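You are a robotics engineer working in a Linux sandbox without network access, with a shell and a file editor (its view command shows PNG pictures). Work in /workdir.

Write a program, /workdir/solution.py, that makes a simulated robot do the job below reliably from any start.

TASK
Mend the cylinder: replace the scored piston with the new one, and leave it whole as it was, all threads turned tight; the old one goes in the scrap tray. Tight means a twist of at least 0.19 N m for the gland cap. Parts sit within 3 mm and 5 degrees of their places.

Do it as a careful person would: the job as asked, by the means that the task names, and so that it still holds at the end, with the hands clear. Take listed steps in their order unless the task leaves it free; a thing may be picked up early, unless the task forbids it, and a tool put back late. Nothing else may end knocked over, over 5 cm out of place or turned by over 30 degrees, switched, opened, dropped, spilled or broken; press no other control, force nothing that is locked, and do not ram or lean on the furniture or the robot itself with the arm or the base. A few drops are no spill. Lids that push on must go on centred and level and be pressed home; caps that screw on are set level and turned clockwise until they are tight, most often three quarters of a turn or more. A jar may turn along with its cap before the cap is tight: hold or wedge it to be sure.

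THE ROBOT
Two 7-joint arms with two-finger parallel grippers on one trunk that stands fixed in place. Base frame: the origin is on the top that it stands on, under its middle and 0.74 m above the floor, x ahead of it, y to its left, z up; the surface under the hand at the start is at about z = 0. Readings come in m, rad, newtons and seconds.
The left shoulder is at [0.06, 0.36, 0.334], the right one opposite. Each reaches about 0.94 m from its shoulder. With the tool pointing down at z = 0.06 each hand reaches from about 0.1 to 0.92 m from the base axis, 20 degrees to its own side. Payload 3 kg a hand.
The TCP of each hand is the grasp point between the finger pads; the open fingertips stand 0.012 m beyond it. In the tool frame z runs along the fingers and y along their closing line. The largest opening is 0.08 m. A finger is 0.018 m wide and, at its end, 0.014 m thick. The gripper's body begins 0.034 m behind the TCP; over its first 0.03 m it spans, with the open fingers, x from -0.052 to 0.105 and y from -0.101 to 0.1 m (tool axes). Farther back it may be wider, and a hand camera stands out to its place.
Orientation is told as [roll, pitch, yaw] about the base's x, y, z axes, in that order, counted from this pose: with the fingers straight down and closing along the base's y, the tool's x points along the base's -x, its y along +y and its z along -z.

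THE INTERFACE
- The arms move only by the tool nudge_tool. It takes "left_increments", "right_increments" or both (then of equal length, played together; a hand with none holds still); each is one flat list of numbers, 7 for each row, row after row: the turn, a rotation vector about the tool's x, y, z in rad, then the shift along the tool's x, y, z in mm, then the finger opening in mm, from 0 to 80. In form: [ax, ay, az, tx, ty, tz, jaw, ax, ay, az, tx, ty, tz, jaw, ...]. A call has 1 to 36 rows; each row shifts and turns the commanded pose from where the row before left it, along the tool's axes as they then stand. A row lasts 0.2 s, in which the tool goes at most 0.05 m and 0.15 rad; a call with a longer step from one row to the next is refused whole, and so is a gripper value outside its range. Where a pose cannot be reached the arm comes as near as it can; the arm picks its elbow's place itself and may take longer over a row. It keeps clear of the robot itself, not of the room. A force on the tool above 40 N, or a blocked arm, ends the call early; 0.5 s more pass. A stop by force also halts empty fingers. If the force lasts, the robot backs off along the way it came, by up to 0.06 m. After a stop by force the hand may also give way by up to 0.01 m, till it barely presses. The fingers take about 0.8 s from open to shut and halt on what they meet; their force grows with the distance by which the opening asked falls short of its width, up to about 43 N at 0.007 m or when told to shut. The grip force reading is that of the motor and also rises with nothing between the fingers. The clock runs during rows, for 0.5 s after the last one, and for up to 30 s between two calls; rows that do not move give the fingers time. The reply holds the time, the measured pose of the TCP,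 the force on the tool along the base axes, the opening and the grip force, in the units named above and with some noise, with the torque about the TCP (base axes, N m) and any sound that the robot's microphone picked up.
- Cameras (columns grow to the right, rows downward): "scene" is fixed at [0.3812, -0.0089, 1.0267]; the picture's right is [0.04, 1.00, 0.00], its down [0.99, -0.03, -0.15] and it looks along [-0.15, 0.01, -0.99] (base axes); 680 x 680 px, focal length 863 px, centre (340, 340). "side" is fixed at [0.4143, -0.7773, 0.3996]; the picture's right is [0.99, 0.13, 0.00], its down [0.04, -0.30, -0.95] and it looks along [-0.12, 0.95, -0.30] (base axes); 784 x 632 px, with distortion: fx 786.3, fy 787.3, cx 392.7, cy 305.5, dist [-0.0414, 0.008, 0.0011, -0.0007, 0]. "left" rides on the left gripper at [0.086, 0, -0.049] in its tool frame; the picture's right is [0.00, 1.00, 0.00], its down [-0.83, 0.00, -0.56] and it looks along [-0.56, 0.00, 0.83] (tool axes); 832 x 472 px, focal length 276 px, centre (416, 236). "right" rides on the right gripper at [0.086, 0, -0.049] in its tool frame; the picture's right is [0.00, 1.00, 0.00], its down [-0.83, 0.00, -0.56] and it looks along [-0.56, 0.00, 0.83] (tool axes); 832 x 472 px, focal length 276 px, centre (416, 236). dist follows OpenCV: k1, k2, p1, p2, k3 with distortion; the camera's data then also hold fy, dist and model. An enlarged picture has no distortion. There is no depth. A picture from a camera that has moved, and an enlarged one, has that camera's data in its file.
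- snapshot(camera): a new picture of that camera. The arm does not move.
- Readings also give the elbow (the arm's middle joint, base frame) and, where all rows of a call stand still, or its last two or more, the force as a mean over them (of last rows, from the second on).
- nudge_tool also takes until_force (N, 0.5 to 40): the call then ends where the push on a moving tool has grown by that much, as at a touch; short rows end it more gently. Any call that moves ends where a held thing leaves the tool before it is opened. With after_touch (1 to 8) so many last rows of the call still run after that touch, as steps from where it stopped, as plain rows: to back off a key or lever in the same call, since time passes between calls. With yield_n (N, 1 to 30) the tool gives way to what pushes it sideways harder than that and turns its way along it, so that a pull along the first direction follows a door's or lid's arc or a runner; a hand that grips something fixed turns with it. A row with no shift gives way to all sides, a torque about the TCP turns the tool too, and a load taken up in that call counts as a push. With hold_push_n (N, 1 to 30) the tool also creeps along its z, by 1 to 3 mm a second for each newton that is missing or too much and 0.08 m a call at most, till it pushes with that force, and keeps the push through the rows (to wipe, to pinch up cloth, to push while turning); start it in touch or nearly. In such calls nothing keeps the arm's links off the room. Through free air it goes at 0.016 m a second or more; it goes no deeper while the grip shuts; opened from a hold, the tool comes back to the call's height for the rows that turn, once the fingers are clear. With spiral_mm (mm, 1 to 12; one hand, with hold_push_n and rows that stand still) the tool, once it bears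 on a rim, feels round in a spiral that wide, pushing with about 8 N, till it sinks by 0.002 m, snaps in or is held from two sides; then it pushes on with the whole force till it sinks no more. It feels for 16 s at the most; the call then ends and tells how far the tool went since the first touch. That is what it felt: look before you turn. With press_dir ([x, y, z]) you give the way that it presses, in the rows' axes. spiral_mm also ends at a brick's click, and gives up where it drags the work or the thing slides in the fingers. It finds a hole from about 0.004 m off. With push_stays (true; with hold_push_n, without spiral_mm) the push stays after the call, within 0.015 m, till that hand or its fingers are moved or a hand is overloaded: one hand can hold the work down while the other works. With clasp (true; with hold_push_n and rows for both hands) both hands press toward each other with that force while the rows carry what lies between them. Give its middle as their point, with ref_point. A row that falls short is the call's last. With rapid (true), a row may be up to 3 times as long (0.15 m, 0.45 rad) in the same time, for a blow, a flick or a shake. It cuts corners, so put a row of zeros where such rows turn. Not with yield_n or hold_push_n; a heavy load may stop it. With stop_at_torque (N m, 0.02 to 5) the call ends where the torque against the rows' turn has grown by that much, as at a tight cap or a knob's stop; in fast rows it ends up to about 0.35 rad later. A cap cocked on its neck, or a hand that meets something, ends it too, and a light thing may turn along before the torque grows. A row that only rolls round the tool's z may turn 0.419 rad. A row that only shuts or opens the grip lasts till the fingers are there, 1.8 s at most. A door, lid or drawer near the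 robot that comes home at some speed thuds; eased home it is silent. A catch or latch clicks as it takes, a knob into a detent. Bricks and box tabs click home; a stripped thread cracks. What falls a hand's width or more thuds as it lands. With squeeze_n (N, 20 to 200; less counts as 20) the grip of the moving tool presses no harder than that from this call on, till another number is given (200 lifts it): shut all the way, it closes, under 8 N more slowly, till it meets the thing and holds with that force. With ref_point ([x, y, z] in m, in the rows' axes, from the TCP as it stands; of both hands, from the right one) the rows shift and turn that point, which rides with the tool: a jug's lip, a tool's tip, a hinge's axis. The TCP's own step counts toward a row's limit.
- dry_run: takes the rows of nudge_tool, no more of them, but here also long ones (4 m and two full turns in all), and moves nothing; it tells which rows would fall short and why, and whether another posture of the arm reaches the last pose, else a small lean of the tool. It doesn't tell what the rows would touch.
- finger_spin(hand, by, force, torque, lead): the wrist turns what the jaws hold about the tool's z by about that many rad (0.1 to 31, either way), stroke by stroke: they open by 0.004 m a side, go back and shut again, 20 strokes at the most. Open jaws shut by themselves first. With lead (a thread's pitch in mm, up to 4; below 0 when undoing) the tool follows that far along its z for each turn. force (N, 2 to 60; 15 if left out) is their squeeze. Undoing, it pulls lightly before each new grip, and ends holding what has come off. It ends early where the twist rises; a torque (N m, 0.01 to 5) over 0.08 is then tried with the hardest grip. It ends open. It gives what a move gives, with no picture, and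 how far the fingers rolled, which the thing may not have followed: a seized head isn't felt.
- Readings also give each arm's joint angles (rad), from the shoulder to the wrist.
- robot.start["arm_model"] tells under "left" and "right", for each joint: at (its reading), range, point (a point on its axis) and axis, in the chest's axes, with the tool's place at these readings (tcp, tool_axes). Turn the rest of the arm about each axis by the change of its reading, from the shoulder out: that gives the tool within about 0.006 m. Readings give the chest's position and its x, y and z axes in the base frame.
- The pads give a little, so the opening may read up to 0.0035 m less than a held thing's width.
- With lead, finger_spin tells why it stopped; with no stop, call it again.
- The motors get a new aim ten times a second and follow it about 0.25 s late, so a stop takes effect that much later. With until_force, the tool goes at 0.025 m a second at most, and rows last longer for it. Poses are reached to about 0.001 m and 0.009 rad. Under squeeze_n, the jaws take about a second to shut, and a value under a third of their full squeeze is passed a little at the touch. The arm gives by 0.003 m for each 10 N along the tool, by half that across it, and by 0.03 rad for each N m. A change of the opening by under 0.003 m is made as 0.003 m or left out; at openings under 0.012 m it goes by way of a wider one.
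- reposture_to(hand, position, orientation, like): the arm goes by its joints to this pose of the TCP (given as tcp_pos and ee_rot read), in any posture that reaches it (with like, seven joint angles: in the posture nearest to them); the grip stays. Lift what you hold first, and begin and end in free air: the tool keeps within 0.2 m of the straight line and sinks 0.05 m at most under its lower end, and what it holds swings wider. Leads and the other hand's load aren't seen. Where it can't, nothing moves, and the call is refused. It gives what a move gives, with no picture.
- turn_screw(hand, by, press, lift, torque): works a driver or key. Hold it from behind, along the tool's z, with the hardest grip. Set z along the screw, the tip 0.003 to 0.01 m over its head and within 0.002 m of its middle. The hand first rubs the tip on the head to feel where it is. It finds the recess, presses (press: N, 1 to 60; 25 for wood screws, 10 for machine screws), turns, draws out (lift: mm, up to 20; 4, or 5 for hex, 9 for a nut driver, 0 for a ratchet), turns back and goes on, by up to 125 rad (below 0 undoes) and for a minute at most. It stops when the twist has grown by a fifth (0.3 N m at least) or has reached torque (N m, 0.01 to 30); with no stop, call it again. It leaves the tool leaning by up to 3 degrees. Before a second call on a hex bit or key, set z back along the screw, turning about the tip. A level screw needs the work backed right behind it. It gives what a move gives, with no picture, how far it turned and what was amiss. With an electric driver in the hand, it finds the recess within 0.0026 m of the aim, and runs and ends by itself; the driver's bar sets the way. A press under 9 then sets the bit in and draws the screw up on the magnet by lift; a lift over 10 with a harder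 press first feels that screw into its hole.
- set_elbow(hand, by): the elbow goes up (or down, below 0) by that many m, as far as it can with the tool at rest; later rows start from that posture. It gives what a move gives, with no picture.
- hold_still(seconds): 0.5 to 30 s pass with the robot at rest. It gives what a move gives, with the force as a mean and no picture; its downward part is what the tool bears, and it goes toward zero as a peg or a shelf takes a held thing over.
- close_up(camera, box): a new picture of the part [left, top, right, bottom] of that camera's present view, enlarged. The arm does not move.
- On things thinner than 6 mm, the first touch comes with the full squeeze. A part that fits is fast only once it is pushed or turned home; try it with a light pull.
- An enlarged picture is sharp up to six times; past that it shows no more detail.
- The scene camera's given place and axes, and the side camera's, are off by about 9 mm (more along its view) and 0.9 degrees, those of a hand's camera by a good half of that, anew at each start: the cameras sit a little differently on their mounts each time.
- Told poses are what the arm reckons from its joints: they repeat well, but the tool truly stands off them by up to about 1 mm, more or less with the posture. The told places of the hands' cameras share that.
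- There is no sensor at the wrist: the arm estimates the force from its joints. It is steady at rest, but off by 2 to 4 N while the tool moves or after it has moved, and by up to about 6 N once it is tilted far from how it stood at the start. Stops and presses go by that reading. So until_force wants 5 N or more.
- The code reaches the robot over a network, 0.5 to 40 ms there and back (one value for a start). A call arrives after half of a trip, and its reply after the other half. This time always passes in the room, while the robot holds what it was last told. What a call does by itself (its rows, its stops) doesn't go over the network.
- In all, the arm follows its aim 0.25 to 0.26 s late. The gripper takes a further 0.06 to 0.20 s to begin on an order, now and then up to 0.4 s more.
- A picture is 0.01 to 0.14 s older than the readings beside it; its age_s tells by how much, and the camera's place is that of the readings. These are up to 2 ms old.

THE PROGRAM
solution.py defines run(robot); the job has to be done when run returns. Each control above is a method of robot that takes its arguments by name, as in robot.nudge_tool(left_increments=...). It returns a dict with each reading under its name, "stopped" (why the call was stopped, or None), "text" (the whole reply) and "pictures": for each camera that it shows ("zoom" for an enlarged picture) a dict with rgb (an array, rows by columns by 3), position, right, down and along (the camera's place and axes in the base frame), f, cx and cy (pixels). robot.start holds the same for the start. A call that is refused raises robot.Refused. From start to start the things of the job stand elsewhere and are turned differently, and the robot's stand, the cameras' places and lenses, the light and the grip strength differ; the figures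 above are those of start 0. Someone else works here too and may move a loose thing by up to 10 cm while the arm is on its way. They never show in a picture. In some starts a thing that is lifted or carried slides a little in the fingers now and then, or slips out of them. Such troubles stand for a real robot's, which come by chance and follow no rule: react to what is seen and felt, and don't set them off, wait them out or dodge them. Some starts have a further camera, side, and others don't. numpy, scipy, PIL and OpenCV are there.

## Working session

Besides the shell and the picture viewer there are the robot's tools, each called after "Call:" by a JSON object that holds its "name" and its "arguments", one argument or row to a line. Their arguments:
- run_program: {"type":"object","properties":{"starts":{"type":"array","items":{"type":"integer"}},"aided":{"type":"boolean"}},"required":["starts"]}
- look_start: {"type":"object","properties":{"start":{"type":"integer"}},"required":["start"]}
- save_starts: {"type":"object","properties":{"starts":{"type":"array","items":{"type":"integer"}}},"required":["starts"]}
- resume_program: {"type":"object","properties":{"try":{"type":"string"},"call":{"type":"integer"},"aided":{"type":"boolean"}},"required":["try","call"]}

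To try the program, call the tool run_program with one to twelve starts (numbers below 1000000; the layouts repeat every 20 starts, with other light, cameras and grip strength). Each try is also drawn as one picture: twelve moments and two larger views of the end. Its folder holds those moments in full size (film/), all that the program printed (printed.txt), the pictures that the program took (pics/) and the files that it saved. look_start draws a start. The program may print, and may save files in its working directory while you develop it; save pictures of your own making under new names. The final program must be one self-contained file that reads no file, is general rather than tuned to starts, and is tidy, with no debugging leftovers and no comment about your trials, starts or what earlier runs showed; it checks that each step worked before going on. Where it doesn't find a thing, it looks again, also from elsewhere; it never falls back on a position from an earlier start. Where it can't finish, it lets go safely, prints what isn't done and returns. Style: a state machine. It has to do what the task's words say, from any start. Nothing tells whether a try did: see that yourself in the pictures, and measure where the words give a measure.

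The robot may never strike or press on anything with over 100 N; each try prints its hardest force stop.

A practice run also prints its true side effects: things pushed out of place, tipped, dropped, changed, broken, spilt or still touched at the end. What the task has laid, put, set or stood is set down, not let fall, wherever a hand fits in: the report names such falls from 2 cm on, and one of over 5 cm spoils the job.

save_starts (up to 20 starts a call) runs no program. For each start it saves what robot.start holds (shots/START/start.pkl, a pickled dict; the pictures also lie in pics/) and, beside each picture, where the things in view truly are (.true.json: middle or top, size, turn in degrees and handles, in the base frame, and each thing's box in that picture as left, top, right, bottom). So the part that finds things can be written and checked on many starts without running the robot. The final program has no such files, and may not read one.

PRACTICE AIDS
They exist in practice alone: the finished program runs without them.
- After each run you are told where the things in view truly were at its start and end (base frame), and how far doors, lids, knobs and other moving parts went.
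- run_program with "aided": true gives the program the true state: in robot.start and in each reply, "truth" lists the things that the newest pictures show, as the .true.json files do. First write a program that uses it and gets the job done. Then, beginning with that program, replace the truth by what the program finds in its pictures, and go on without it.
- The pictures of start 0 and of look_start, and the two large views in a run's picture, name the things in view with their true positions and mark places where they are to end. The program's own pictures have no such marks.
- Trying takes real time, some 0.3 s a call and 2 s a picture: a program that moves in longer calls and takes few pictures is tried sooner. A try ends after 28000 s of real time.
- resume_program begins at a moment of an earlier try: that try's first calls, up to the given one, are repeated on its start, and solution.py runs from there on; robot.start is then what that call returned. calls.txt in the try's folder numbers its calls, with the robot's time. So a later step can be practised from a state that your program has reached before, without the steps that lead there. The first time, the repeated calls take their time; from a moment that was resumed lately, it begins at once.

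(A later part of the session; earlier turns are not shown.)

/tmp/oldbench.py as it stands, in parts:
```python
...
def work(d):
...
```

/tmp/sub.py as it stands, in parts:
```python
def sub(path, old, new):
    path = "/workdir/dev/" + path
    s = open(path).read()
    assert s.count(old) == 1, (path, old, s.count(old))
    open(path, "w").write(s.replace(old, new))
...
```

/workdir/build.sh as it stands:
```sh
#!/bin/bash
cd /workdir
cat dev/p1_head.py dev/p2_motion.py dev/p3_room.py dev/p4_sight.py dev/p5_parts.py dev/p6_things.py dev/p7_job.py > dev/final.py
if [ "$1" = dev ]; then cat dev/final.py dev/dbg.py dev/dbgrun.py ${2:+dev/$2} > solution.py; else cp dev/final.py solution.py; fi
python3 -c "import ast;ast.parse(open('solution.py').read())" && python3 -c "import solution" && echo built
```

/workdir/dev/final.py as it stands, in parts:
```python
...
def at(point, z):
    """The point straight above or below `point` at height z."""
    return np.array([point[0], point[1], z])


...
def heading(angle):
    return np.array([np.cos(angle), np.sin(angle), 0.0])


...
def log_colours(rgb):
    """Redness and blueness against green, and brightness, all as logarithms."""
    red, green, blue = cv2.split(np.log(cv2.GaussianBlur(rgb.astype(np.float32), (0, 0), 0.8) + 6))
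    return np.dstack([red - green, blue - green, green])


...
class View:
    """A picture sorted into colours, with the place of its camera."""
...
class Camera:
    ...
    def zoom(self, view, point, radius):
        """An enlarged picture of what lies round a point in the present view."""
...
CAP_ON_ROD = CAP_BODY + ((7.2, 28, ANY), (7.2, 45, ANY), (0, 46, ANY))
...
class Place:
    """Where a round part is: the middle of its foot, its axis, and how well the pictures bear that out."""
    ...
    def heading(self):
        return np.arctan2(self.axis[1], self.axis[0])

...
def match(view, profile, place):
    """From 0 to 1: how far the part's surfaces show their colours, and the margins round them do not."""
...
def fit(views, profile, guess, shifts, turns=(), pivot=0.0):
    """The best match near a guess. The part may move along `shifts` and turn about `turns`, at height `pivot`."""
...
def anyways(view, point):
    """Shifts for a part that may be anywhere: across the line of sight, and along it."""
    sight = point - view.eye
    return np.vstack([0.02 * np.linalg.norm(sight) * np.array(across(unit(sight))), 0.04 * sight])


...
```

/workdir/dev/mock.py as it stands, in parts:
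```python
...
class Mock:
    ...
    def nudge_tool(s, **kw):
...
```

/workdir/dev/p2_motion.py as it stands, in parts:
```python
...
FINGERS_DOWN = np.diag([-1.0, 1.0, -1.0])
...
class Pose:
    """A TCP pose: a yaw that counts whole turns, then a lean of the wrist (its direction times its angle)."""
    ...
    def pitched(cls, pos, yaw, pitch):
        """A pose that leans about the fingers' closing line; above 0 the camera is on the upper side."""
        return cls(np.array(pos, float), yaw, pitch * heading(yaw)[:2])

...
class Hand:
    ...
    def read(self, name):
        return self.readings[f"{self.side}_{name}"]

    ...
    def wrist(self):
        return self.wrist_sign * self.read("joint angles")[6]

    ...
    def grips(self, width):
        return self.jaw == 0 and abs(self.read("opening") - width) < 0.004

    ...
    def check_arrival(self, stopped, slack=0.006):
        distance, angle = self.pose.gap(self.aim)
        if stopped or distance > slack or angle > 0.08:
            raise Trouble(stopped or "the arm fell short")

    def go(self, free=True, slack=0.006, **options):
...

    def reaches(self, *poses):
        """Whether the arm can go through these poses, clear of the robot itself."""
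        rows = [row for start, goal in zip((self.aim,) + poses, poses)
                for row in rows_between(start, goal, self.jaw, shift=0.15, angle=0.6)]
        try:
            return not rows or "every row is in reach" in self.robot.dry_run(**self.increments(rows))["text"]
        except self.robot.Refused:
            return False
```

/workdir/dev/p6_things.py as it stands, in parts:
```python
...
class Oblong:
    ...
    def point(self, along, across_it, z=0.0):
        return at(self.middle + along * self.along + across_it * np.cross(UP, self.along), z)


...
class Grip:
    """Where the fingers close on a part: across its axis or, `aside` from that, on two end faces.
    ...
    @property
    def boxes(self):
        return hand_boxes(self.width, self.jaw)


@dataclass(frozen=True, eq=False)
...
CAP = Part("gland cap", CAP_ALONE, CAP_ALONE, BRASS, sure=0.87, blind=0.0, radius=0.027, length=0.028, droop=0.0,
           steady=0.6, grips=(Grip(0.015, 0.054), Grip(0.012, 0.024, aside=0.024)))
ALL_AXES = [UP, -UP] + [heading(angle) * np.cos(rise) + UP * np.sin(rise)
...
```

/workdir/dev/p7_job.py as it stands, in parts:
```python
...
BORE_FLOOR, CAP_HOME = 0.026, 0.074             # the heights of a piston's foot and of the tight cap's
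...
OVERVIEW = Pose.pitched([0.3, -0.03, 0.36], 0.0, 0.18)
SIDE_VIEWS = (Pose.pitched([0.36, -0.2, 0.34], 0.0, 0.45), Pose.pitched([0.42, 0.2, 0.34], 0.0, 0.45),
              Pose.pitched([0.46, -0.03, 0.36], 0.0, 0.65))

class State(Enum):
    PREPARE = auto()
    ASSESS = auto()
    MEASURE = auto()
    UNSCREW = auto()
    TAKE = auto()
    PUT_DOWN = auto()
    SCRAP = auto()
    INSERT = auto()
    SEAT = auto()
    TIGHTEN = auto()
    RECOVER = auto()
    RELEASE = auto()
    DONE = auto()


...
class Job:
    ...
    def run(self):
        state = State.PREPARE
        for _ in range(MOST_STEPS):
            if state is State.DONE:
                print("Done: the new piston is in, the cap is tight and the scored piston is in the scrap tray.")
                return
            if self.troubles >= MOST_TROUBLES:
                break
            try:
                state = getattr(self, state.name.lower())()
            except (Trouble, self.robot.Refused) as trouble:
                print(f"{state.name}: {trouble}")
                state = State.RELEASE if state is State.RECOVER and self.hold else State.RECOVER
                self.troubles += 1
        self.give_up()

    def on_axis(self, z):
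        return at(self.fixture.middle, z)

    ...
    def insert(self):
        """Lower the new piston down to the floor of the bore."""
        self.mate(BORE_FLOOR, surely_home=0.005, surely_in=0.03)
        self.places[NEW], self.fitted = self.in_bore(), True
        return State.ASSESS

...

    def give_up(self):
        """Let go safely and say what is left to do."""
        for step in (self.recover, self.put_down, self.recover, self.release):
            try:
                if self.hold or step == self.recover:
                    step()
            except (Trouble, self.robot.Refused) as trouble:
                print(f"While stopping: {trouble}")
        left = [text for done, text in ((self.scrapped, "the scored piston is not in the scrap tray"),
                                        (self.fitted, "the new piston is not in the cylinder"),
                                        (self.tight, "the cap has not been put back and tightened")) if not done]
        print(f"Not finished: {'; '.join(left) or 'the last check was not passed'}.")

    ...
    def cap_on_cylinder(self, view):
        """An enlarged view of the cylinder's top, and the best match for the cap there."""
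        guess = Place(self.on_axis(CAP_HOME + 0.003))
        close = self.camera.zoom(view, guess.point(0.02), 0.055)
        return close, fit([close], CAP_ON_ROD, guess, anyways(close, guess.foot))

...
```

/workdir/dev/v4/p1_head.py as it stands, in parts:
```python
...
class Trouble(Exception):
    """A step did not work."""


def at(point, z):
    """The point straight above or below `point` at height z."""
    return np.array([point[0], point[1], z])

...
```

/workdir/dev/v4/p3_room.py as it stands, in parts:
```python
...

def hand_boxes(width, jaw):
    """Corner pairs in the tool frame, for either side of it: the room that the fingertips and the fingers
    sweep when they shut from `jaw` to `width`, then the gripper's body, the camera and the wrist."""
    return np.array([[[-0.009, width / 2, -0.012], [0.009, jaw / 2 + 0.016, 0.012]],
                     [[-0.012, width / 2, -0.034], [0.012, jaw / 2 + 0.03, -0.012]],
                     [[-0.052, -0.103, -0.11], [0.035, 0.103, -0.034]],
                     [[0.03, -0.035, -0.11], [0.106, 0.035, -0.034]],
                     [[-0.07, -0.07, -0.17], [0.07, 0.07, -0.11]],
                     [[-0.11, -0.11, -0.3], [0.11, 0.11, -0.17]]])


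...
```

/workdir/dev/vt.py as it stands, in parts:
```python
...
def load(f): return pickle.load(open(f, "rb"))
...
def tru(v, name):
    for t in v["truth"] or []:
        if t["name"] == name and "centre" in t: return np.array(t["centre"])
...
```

View /workdir/pics/m.png

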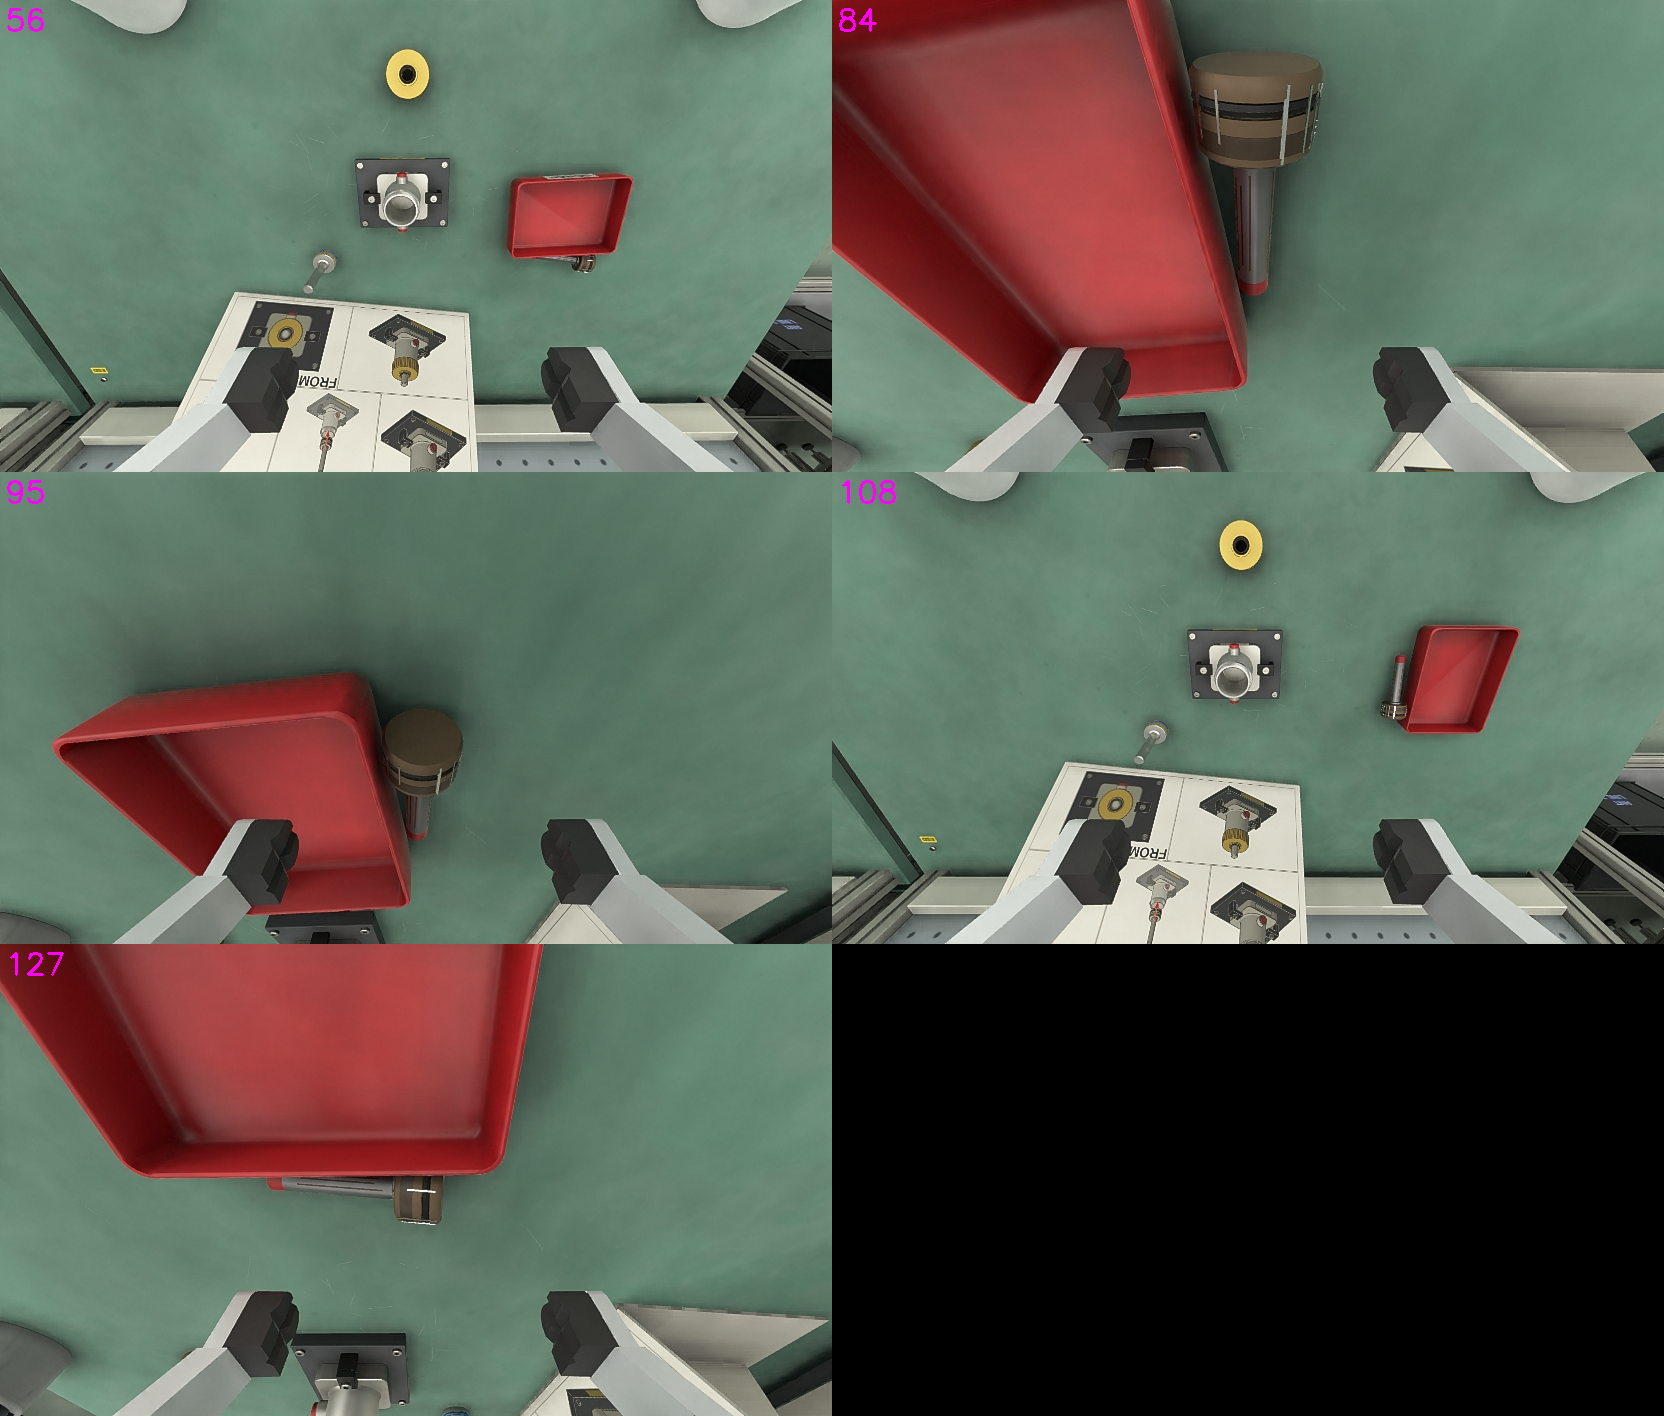

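```bash
cd /workdir; sed -n 590,600p runs/020_start29/calls.txt | cut -c1-200; grep -h "squeeze_n': 200" runs/0{16,17,18,19,20}_*/log.txt | sed -e 's/.* op \([0-9.]*\) .*/\1/' | awk '{printf "%.3f\n",$1}' | sort | uniq -c
cat > solution.py <<'E'
import numpy as np
def run(robot):
    s = robot.start
    def show(tag, r): print(tag, r["left_tcp_pos"], r["left_ee_rot"], r["left_joint angles"], r["left_elbow"], r.get("stopped"), r["t"])
    show("start", s)
    from scipy.spatial.transform import Rotation
    R = Rotation.from_euler("xyz", s["left_ee_rot"]).as_matrix() @ np.diag([-1., 1, -1])
    up = R.T @ [0, 0, 20.]
    r = robot.nudge_tool(left_increments=[0, 0, 0, *map(float, up), 80] * 7); show("up", r)
    r = robot.reposture_to(hand="left", position=[0.3, -0.03, 0.36], orientation=[0, 0.18, 0], like=[0.136, -0.328, 0.089, 2.416, 0.035, 1.054, 0.206])
    show("re", r); print(r["text"])
    r = robot.nudge_tool(left_increments=[0, 0, 0, 0, 0, 10, 80] * 2); show("after", r)
E
```

```text
590 627.0 s dry_run
591 627.0 s dry_run
592 627.0 s dry_run
593 635.2 s nudge_tool
594 636.0 s nudge_tool
595 636.7 s nudge_tool
596 638.6 s nudge_tool
597 639.4 s nudge_tool
598 640.4 s nudge_tool
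599 641.1 s nudge_tool
600 641.9 s nudge_tool
      1 0.000
     33 0.013
    138 0.014
      2 0.021
     13 0.022
     14 0.035
      1 0.037
      2 0.038
     38 0.053
    219 0.054grep: runs/016_*/log.txt: No such file or directory
```

Call:
{"name": "resume_program", "arguments": {
  "try": "020_start29",
  "call": 601,
  "aided": true
}}

```text
start 29: the program ran to its end; ended at 651 s after 3 calls; force stops 0; side effects: none; picture: runs/021_start29/film.png
truly, at the start (base frame, m): new piston middle [0.363, -0.161, 0.047], turned 96.0 degrees; gland cap middle [0.335, -0.05, 0.087], turned -90.0 degrees; scored piston middle [0.335, -0.05, 0.073], turned -90.0 degrees; scrap tray top [0.37, 0.17, 0.004], turned -90.0 degrees; leaflet middle [0.593, -0.168, 0.133], turned -93.0 degrees; scrap tray middle [0.37, 0.17, 0.018], turned -90.0 degrees
truly, at the end (base frame, m): new piston middle [0.335, -0.05, 0.073], turned -129.0 degrees; gland cap middle [0.181, -0.002, 0.027], turned -158.0 degrees; scored piston middle [0.369, 0.174, 0.018], turned -107.0 degrees; scrap tray top [0.37, 0.17, 0.004], turned -90.0 degrees; scrap tray middle [0.37, 0.17, 0.018], turned -90.0 degrees; leaflet middle [0.593, -0.168, 0.133], turned -93.0 degrees
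start [0.2036, -0.0144, 0.2073] [0.476, 0.288, 2.95] [-0.658, 0.361, 2.161, 2.779, 1.552, -0.396, -3.622] [0.156, 0.3479, 0.6463] None 642.6
up [0.2035, -0.0148, 0.2104] [0.476, 0.288, 2.951] [-0.656, 0.372, 2.162, 2.766, 1.59, -0.407, -3.663] [0.1588, 0.3499, 0.645] None 643.5
re [0.3002, -0.0297, 0.36] [0.002, 0.178, -0.002] [0.297, -0.284, 0.614, 2.227, 0.311, 1.281, 0.77] [0.023, 0.322, 0.6561] None 650.1
t: 650.1
left_tcp_pos: [0.3002, -0.0297, 0.36]
left_ee_rot: [0.002, 0.178, -0.002]
left_wrist_force: [0.4, -1.3, -0.4]
left_torque: [0.06, -0.03, -0.04]
left_opening: 0.08
left_gripper_force: 0.0
left_joint angles: [0.297, -0.284, 0.614, 2.227, 0.311, 1.281, 0.77]
left_elbow: [0.023, 0.322, 0.6561]
right_tcp_pos: [0.4495, -0.5992, 0.3993]
right_ee_rot: [-0.002, 0.002, -0.499]
right_wrist_force: [-0.9, -0.8, -2.1]
right_torque: [0.21, -0.07, 0.17]
right_opening: 0.08
right_gripper_force: 0.1
right_joint angles: [-0.25, -0.328, -0.269, 2.234, -0.093, 1.229, 0.026]
right_elbow: [0.029, -0.3751, 0.6589]
chest position: [-0.0001, -0.0, 0.3339]
chest axes: [[1.0, 0.0, 0.0], [0.0, 1.0, 0.0], [0.0, 0.0, 1.0]]
after [0.2963, -0.0301, 0.3406] [0.004, 0.178, -0.004] [0.302, -0.274, 0.625, 2.269, 0.314, 1.23, 0.771] [0.0259, 0.32, 0.6558] None 651.0
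```

```bash
cd /workdir; n=$(grep -n "XXX Trouble('the arm fell short" runs/020_start30/log.txt | head -1 | cut -d: -f1); sed -n "$((n-22)),$((n+32))p" runs/020_start30/log.txt | grep -v "fit_\|close_up\|snapshot" | cut -c1-200; echo; echo ======; n=$(grep -n "XXX Trouble.*blocked" runs/020_start34/log.txt | head -1 | cut -d: -f1); sed -n "$((n-16)),$((n+12))p" runs/020_start34/log.txt | grep -v "fit_\|close_up\|snapshot" | cut -c1-220
```

```text
== take wanted scored piston cpu 17.3
75 dry_run every row is in reach
    choose  cost 1.07 pos [ 0.331  -0.073   0.1087] yaw -1.67 pitch 0.00 grip (0.011, 0.036) then None 
76 l   t 108.9 [0.3299, -0.0733, 0.1603] [-0.002, 0.002, -1.669] F [-1.3, -1.3, 0.2] Tz 0.04 op 0.0797 0.1 q7 -0.674  
79 l   t 110.1 [0.332, -0.0752, 0.1605] [-0.002, 0.001, -1.571] F [-0.6, -0.8, 0.1] Tz -0.05 op 0.0797 0.0 q7 -0.581  
80 l   t 111.2 [0.332, -0.0752, 0.1605] [-0.002, 0.001, -1.571] F [-0.6, -0.9, -0.1] Tz -0.05 op 0.0518 0.0 q7 -0.581  
81 l  {'until_force': 7.0} t 116.3 [0.3325, -0.0748, 0.1091] [-0.004, 0.001, -1.571] F [-0.7, -1.1, -0.6] Tz 0.06 op 0.0518 0.0 q7 -0.62  
82 l  {'squeeze_n': 200} t 117.9 [0.3322, -0.0749, 0.1092] [-0.002, 0.001, -1.571] F [-1.4, -1.1, -0.8] Tz 0.08 op 0.0349 41.2 q7 -0.62  
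83 l   t 119.7 [0.3314, -0.0748, 0.2084] [-0.002, 0.001, -1.571] F [-1.3, -0.8, -1.9] Tz 0.17 op 0.0349 41.0 q7 -0.571  
== scrap wanted scored piston cpu 17.8
84 dry_run every row is in reach
    choose  cost 12.79 pos [0.3378 0.1677 0.042 ] yaw 0.00 pitch -0.59 grip (0.011, 0.036) then None 
85 l   t 124.2 [0.3387, 0.1676, 0.1727] [-0.004, -0.588, -0.002] F [-1.1, -2.3, -0.4] Tz 0.13 op 0.0351 40.9 q7 2.021  
   !!! scored piston world [ 0.331 -0.094  0.17 ] -> [0.376 0.166 0.152] rel [-0.019 -0.     0.038] -> [-0.02  -0.001  0.038] tilt 119 yaw 130.0
86 l   t 125.1 [0.3385, 0.168, 0.1634] [-0.002, -0.587, -0.002] F [-1.7, -1.7, -0.3] Tz 0.15 op 0.0351 40.8 q7 2.075  
   XXX Trouble('the arm fell short')
== recover wanted scored piston cpu 17.8
87 l   t 125.8 [0.3384, 0.1679, 0.1635] [-0.002, -0.587, -0.002] F [-1.6, -1.8, -0.5] Tz 0.15 op 0.0351 40.7 q7 2.075  
88 l   t 126.6 [0.3386, 0.1679, 0.1725] [-0.002, -0.587, -0.003] F [-0.6, -1.8, -1.7] Tz 0.08 op 0.0351 40.3 q7 2.011  
== assess wanted scored piston cpu 17.9
89 l   t 130.7 [0.2999, -0.0314, 0.3595] [0.002, 0.185, 0.0] F [-1.8, 0.2, -1.8] Tz 0.06 op 0.0351 40.9 q7 1.08  
   !!! scored piston world [0.376 0.167 0.151] -> [ 0.312 -0.032  0.318] rel [-0.019 -0.001  0.039] -> [-0.02  -0.001  0.039] tilt 164 yaw 150.0
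== scrap wanted scored piston cpu 17.9
91 dry_run every row is in reach
    choose  cost 13.32 pos [0.3397 0.1601 0.0419] yaw 0.39 pitch -0.59 grip (0.011, 0.036) then None 
92 l   t 135.0 [0.3399, 0.1598, 0.1734] [0.002, -0.59, 0.393] F [-0.9, -1.7, -0.4] Tz 0.21 op 0.0349 41.2 q7 2.075  
   !!! scored piston world [ 0.312 -0.033  0.318] -> [0.375 0.173 0.152] rel [-0.02  -0.002  0.039] -> [-0.019 -0.001  0.039] tilt 119 yaw 153.0
93 l   t 135.9 [0.3392, 0.1602, 0.1599] [0.002, -0.59, 0.394] F [-1.2, -1.7, 0.0] Tz 0.04 op 0.0349 40.7 q7 2.08  
   XXX Trouble('the arm fell short')
== recover wanted scored piston cpu 18.0
94 l   t 136.6 [0.3391, 0.1602, 0.1598] [0.002, -0.59, 0.393] F [-1.1, -1.8, -0.2] Tz 0.04 op 0.0349 41.6 q7 2.08  
95 l   t 137.4 [0.3389, 0.1603, 0.1731] [0.002, -0.59, 0.393] F [-0.4, -2.6, -0.5] Tz 0.27 op 0.0349 40.9 q7 1.979  
== assess wanted scored piston cpu 18.0
96 l   t 141.5 [0.3009, -0.0299, 0.3597] [-0.003, 0.18, -0.004] F [-0.3, -1.0, -1.2] Tz 0.14 op 0.0349 41.0 q7 0.876  
   !!! scored piston world [0.374 0.174 0.152] -> [ 0.313 -0.031  0.318] rel [-0.02  -0.001  0.038] -> [-0.019 -0.001  0.039] tilt 163 yaw 150.0
== scrap wanted scored piston cpu 18.1
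98 dry_run left hand would fall short: row 2, 3, 4, 5, 6 (row 2: the arm would meet the robot's body; short by 0.037 m and 0.122 rad; another posture of the arm 
99 dry_run every row is in reach
    choose  cost 13.44 pos [0.3714 0.2064 0.042 ] yaw -1.57 pitch -0.59 grip (0.011, 0.036) then None 
100 l   t 146.2 [0.3717, 0.2069, 0.1724] [-0.005, -0.588, -1.567] F [-1.4, -3.2, -0.3] Tz 0.17 op 0.0349 40.8 q7 -1.641  
   !!! scored piston world [ 0.313 -0.031  0.318] -> [0.371 0.169 0.151] rel [-0.019 -0.001  0.039] -> [-0.02  -0.001  0.039] tilt 119 yaw 41.0
101 l   t 147.5 [0.3715, 0.2068, 0.0868] [-0.005, -0.588, -1.567] F [-0.2, -1.2, -0.3] Tz 0.04 op 0.0349 41.0 q7 -1.89  
102 l  {'until_force': 6} t 152.6 [0.3711, 0.2065, 0.0337] [-0.005, -0.594, -1.567] F [0.2, -1.6, 0.6] Tz 0.16 op 0.0349 39.7 q7 -1.983  
   !!! scored piston world [0.37  0.169 0.065] -> [0.371 0.165 0.022] rel [-0.019 -0.001  0.039] -> [-0.028 -0.     0.033] tilt 104 yaw 21.0
103 l   t 155.9 [0.3714, 0.2075, 0.1648] [-0.003, -0.585, -1.566] F [-1.9, -1.8, 0.2] Tz 0.12 op 0.0518 0.2 q7 -1.653  
   !!! scored piston world [0.371 0.165 0.022] -> [0.369 0.165 0.018] rel [-0.028 -0.     0.033] -> [ 0.046 -0.002  0.146] tilt 99 yaw 10.0

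======
201 l  {'squeeze_n': 200} t 259.9 [0.2896, -0.3089, 0.0169] [0.003, 0.45, -0.864] F [-0.7, -0.8, 2.4] Tz 0.11 op 0.0135 31.4 q7 0.314  
   !!! new piston world [ 0.278 -0.278  0.014] -> [ 0.267 -0.282  0.014] rel [0.027 0.011 0.016] -> [0.03  0.    0.018] tilt 97 yaw 39.0
202 l   t 262.0 [0.2898, -0.3092, 0.1515] [0.003, 0.454, -0.864] F [-0.5, 0.9, -1.1] Tz -0.13 op 0.0135 32.3 q7 0.335  
== put_down wanted new piston cpu 70.0
203 dry_run left hand would fall short: row 5, 6, 7 (row 5: the arm would meet the other arm; short by 0.014 m and 0.209 rad; no clear posture reaches the last po
204 dry_run left hand would fall short: row 3, 4, 5, 6, 7 (row 3: the arm would meet the other arm; short by 0.008 m and 0.14 rad; no clear posture reaches the la
205 dry_run left hand would fall short: row 3, 4, 5, 6, 7, 8 (row 3: the arm would meet the other arm; short by 0.003 m and 0.07 rad; no clear posture reaches the
206 dry_run left hand would fall short: row 2, 3, 4, 5, 6, 7, 8, 9 (row 2: the arm is stretched; short by 0.018 m and 0.471 rad; no clear posture reaches the last
207 dry_run left hand would fall short: row 2, 3, 4, 5, 6, 7, 8, 9, 10 (row 2: the arm is stretched; short by 0.015 m and 0.454 rad; no clear posture reaches the 
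208 dry_run left hand would fall short: row 2, 3, 4, 5, 6, 7, 8, 9, 10 (row 2: the arm is stretched; short by 0.015 m and 0.489 rad; no clear posture reaches the 
209 dry_run every row is in reach
    choose  cost 6.85 pos [ 0.3797 -0.3997  0.0825] yaw -0.79 pitch -1.04 grip (0.08, 0.014) then None 
210 l   t 268.0 [0.3797, -0.4001, 0.2173] [0.0, -1.038, -0.785] F [-1.0, -2.0, 2.0] Tz 0.59 op 0.0135 32.2 q7 1.297  
   !!! new piston world [ 0.268 -0.283  0.149] -> [ 0.379 -0.399  0.182] rel [0.03  0.    0.017] -> [0.031 0.    0.017] tilt 12 yaw 57.0
211 l   t 269.7 [0.3809, -0.3996, 0.1269] [0.0, -1.037, -0.785] F [-0.9, -0.6, 0.7] Tz 0.37 op 0.0135 31.7 q7 1.564  
212 l  {'until_force': 6} t 270.6 [0.3807, -0.3999, 0.1255] [0.0, -1.037, -0.785] F [-1.8, -1.1, 0.2] Tz 0.44 op 0.0135 32.2 q7 1.564 stopped in row 3 (left hand): the arm was blocked (arm near the robot's body); the com
   XXX Trouble("stopped in row 3 (left hand): the arm was blocked (arm near the robot's body); the commanded pose is now the measured one")
== recover wanted new piston cpu 72.0
213 l   t 271.3 [0.3807, -0.3999, 0.1254] [0.0, -1.037, -0.785] F [-1.9, -1.2, 0.3] Tz 0.46 op 0.0135 32.2 q7 1.564  ['stops so far: 1']
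214 l   t 273.0 [0.3808, -0.3993, 0.2178] [0.002, -1.035, -0.785] F [-1.2, -1.5, -0.1] Tz 0.25 op 0.0135 32.0 q7 1.419  ['stops so far: 1']
== assess wanted new piston cpu 72.0
215 l   t 278.6 [0.3, -0.0299, 0.3603] [0.004, 0.18, 0.001] F [0.3, -1.3, 2.0] Tz -0.05 op 0.0135 31.4 q7 0.932  ['stops so far: 1']
   !!! new piston world [ 0.38  -0.398  0.182] -> [ 0.268 -0.03   0.346] rel [0.032 0.    0.017] -> [ 0.029 -0.     0.02 ] tilt 77 yaw 93.0
== put_down wanted new piston cpu 72.0
217 dry_run left hand would fall short: row 3, 4, 5 (row 3: the arm would meet the other arm; short by 0.063 m and 0.209 rad; no clear posture reaches the last po
218 dry_run left hand would fall short: row 3, 4, 5 (row 3: the arm would meet the other arm; short by 0.113 m and 0.384 rad; no clear posture reaches the last po
219 dry_run left hand would fall short: row 3, 4, 5 (row 3: the arm would meet the other arm; short by 0.035 m and 0.122 rad; no clear posture reaches the last po
220 dry_run left hand would fall short: row 6, 7, 8, 9, 10 (row 6: the arm is stretched; short by 0.033 m and 0.314 rad; no clear posture reaches the last pose fr
```

```bash
cd /workdir; grep -n "!!! gland\|^== \|XXX" runs/020_start21/log.txt | sed -n 20,70p | cut -c1-200
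```

```text
315:== recover wanted new piston cpu 45.3
318:== assess wanted new piston cpu 45.3
371:== take wanted new piston cpu 52.9
387:== insert wanted new piston cpu 53.5
394:== assess wanted new piston cpu 53.5
415:   XXX Trouble('the gland cap is nowhere to be seen')
416:== recover wanted gland cap cpu 55.3
418:== assess wanted gland cap cpu 55.3
446:== take wanted gland cap cpu 67.8
467:   XXX Trouble('the arm fell short')
468:== recover wanted gland cap cpu 68.3
471:== assess wanted gland cap cpu 68.3
492:   XXX Trouble('the gland cap is nowhere to be seen')
493:== recover wanted gland cap cpu 70.3
495:== assess wanted gland cap cpu 70.3
519:   XXX Trouble('the gland cap is nowhere to be seen')
520:== recover wanted gland cap cpu 74.3
522:== assess wanted gland cap cpu 74.3
550:== take wanted gland cap cpu 85.9
586:== put_down wanted gland cap cpu 86.8
591:   !!! gland cap world [0.045 0.114 0.149] -> [ 0.181 -0.042  0.164] rel [-0.004  0.     0.002] -> [-0.003 -0.     0.002] tilt 105 yaw -153.0
595:   !!! gland cap world [ 0.181 -0.041  0.028] -> [ 0.187 -0.033  0.027] rel [-0.003  0.     0.003] -> [0.067 0.007 0.112] tilt 90 yaw -177.0
596:== assess wanted gland cap cpu 87.7
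614:== take wanted gland cap cpu 99.1
627:== put_down wanted gland cap cpu 99.6
632:   !!! gland cap world [ 0.187 -0.034  0.162] -> [0.18  0.04  0.157] rel [ 0.001  0.001 -0.   ] -> [0.001 0.    0.001] tilt 24 yaw 125.0
636:   !!! gland cap world [0.181 0.039 0.022] -> [0.184 0.033 0.013] rel [0.    0.001 0.002] -> [0.057 0.001 0.128] tilt 0 yaw 125.0
637:== assess wanted gland cap cpu 104.1
659:== take wanted gland cap cpu 123.8
671:== seat wanted gland cap cpu 124.4
677:== tighten wanted gland cap cpu 124.4
709:== assess wanted gland cap cpu 125.2
```

```bash
cd /workdir; cat > /tmp/e5.py <<'E'
import sys; sys.path.insert(0,'/tmp')
from sub import *
sub("p1_head.py", '''    """A step did not work."""
''', '''    """A step did not work."""


class Stuck(Trouble):
    """The arm's own joints or body kept it from getting there."""
''')
sub("p2_motion.py", '''        if stopped or distance > slack or angle > 0.08:
            raise Trouble(stopped or "the arm fell short")
''', '''        if stopped:
            raise (Stuck if "robot's body" in stopped else Trouble)(stopped)
        if distance > slack or angle > 0.08:
            raise Stuck("the arm fell short")
''')
sub("p2_motion.py", "abs(self.read(\"opening\") - width) < 0.004", "-0.004 < self.read(\"opening\") - width < 0.0015")
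sub("p2_motion.py", '''    def reaches(self, *poses):
''', '''    def reposture(self, goal):
        """Go to a pose by the joints, into the posture nearest to the one that the arm began in."""
        angles = Rotation.from_matrix(goal.axes @ FINGERS_DOWN).as_euler("xyz")
        self.readings = self.robot.reposture_to(hand=self.side, position=goal.pos.tolist(), orientation=angles.tolist(),
                                                like=list(self.robot.start[f"{self.side}_joint angles"]))
        self.queue, self.aim = [], self.pose

    def reaches(self, *poses):
''')
sub("p3_room.py", '''def hand_boxes(width, jaw):
    """Corner pairs in the tool frame, for either side of it: the room that the fingertips and the fingers
    sweep when they shut from `jaw` to `width`, then the gripper's body, the camera and the wrist."""''',
'''def hand_boxes(width, jaw):
    """Corner pairs in the tool frame, for either side of it: the room that the fingertips and the fingers
    sweep when they shut from `jaw` to `width`, then the gripper's body, the camera and the wrist."""''')
sub("p6_things.py", '''    def boxes(self):
        return hand_boxes(self.width, self.jaw)
''', '''    def boxes(self):
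        """The room that it takes, with some to spare inward, so that nothing else is caught along with the part."""
        return hand_boxes(max(0.0, self.width - 0.024), self.jaw)
''')
sub("p6_things.py", "Grip(0.012, 0.024, aside=0.024)", "Grip(0.012, 0.025, aside=0.024)")
sub("p7_job.py", '''              Pose.pitched([0.46, -0.03, 0.36], 0.0, 0.65))''', '''              Pose.pitched([0.46, -0.03, 0.36], 0.0, 0.65), Pose.pitched([0.3, 0.03, 0.34], 0.0, 0.65))''')
sub("p7_job.py", '''    RELEASE = auto()
''', '''    RELEASE = auto()
    UNTANGLE = auto()
''')
sub("p7_job.py", '''                state = State.RELEASE if state is State.RECOVER and self.hold else State.RECOVER
                self.troubles += 1
        self.give_up()
''', '''                state = self.remedy(state, trouble)
                self.troubles += 1
        self.give_up()

    def remedy(self, state, trouble):
        """The state that follows on a trouble."""
        if state is State.RECOVER and self.hold:
            return State.RELEASE
        return State.UNTANGLE if state is State.ASSESS and isinstance(trouble, Stuck) else State.RECOVER
''')
sub("p7_job.py", '''    def give_up(self):
''', '''    def untangle(self):
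        """Free an arm that has got stuck aloft, by going back to the overview in its first posture."""
        self.hand.reposture(OVERVIEW)
        return State.ASSESS

    def give_up(self):
''')
sub("p7_job.py", '''        guess = Place(self.on_axis(CAP_HOME + 0.003))
        close = self.camera.zoom(view, guess.point(0.02), 0.055)
        return''', '''        close = self.camera.zoom(view, self.on_axis(CAP_HOME + 0.02), 0.055)
        offsets = np.linspace(-1, 1, 7) * (0.006 if self.calibrated else 0.018)
        guesses = (Place(self.on_axis(CAP_HOME + 0.003) + [x, y, 0]) for x, y in product(offsets, offsets))
        guess = max(guesses, key=lambda guess: match(close, CAP_ON_ROD, guess))
        return''')
E
python3 /tmp/e5.py; ./build.sh; cat dev/vt.py | head -30
```

```text
built
"""offline test helpers"""
import pickle, glob, sys, os, time
src = "".join(open(f"/workdir/dev/{n}.py").read() for n in os.environ.get("PARTS", "p1_head p2_motion p3_room p4_sight p5_parts p6_things").split() if os.path.exists(f"/workdir/dev/{n}.py"))
exec(compile(src, "sol", "exec"))
np.set_printoptions(precision=4, suppress=True, linewidth=220)
RUNS = sorted(glob.glob("/workdir/runs/009_start*"), key=lambda d: int(d.split("start")[1]))
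def files(d, tag): return sorted(glob.glob(f"{d}/v*_{tag}.pkl"))
def load(f): return pickle.load(open(f, "rb"))
def mat_of(d): return np.median(log_colours(load(files(d, "survey")[0])["cam"]["rgb"])[40:280].reshape(-1, 3), axis=0)
def tru(v, name):
    for t in v["truth"] or []:
        if t["name"] == name and "centre" in t: return np.array(t["centre"])
def tool(v): return np.array(v["pos"]), Rotation.from_euler("xyz", v["rot"]).as_matrix() @ FINGERS_DOWN
PAL = np.array([[40,120,40],[0,220,255],[0,0,255],[255,80,0],[255,255,255],[0,0,0],[30,80,150]], np.float32)
def classes(view): return np.clip(view.colours @ PAL, 0, 255).astype(np.uint8)
def sheet(ims, cols, w, out="/workdir/pics/m.png"):
    ims = [cv2.resize(im, (w, int(im.shape[0]*w/im.shape[1])), interpolation=cv2.INTER_AREA) for im in ims]
    H = max(i.shape[0] for i in ims); ims = [np.pad(i, ((0, H-i.shape[0]), (0,0), (0,0))) for i in ims]
    ims += [np.zeros_like(ims[0])]*(-len(ims) % cols)
    cv2.imwrite(out, np.vstack([np.hstack(ims[i:i+cols]) for i in range(0, len(ims), cols)]))
def overlay(rgb, view, profile, place):
    labels, w, _ = paint(view, profile, place); im = rgb[:, :, ::-1].copy()
    l = labels.astype(int); l[l >= len(profile)] = 0
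    e = np.zeros(l.shape, bool); e[1:] |= l[1:] != l[:-1]; e[:, 1:] |= l[:, 1:] != l[:, :-1]
    im[w][e] = (255, 0, 255); return im, w
def crop(im, w, pad=10):
    return im[max(0, w[0].start-pad):w[0].stop+pad, max(0, w[1].start-pad):w[1].stop+pad]
def square(im, n=380):
    s = n/max(im.shape[:2]); im = cv2.resize(im, None, fx=s, fy=s, interpolation=cv2.INTER_AREA if s < 1 else cv2.INTER_NEAREST)[:n, :n]
    return np.pad(im, ((0, n-im.shape[0]), (0, n-im.shape[1]), (0, 0)))
```

```bash
cd /workdir; cat > /tmp/c.py <<'E'
import sys; sys.path.insert(0,'/workdir/dev')
from vt import *
rng=np.random.default_rng(0)
for d in sorted(glob.glob('/workdir/runs/020_*')):
    fs=sorted(glob.glob(d+'/v*.pkl')); mat=np.median(log_colours(load(fs[0])["cam"]["rgb"][:236]),axis=(0,1))
    v=load(sorted(glob.glob(d+'/v*_measure.pkl'))[1]); close=View(v['cam'],mat,np.zeros(6)); true=at(tru(v,'gland cap'),0.077)
    out=[]; t=time.time()
    for r in (0,0.008,0.014,0.02,0.024):
        c=true+r*heading(rng.uniform(0,7)); offs=np.linspace(-1,1,7)*0.018
        g=max((Place(c+[x,y,0]) for x,y in product(offs,offs)),key=lambda g:match(close,CAP_ON_ROD,g))
        f=fit([close],CAP_ON_ROD,g,anyways(close,g.foot)); out.append(round(f.score,2))
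    print(d[-8:],out,(f.foot-at(true,0.074))*1000,round((time.time()-t)/5,2))
E
python3 /tmp/c.py
```

```text
_start21 [np.float64(0.94), np.float64(0.94), np.float64(0.94), np.float64(0.94), np.float64(0.94)] [-0.8026  0.1137 -0.8593] 0.42
_start22 [np.float64(0.93), np.float64(0.93), np.float64(0.93), np.float64(0.93), np.float64(0.93)] [-2.9007 -2.9662 -0.3606] 0.43
_start23 [np.float64(0.94), np.float64(0.94), np.float64(0.94), np.float64(0.94), np.float64(0.94)] [ 1.081   9.2291 12.244 ] 0.59
_start25 [np.float64(0.93), np.float64(0.93), np.float64(0.93), np.float64(0.93), np.float64(0.93)] [-5.1318  8.7973 13.8059] 0.62
_start26 [np.float64(0.95), np.float64(0.95), np.float64(0.95), np.float64(0.95), np.float64(0.95)] [-0.6472 11.7978 11.4342] 0.57
_start28 [np.float64(0.94), np.float64(0.94), np.float64(0.94), np.float64(0.94), np.float64(0.94)] [ 2.4159 -1.5023  6.5644] 0.42
_start29 [np.float64(0.93), np.float64(0.93), np.float64(0.93), np.float64(0.93), np.float64(0.93)] [-4.536  -4.9232 -0.7951] 0.5
_start30 [np.float64(0.93), np.float64(0.93), np.float64(0.93), np.float64(0.93), np.float64(0.93)] [-5.4498  3.181   3.8828] 0.54
_start32 [np.float64(0.95), np.float64(0.95), np.float64(0.95), np.float64(0.95), np.float64(0.95)] [-0.2203  4.1912 10.9918] 0.6
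_start33 [np.float64(0.95), np.float64(0.95), np.float64(0.95), np.float64(0.95), np.float64(0.95)] [ 3.2462 -1.7298 -2.9366] 0.38
_start34 [np.float64(0.95), np.float64(0.95), np.float64(0.95), np.float64(0.95), np.float64(0.95)] [ 2.6535 -3.3362 -5.0799] 0.47
_start38 [np.float64(0.93), np.float64(0.93), np.float64(0.93), np.float64(0.93), np.float64(0.93)] [-4.6644  1.0129  3.5761] 0.52
```

```bash
cd /workdir; ./build.sh dev
```

```text
built
```

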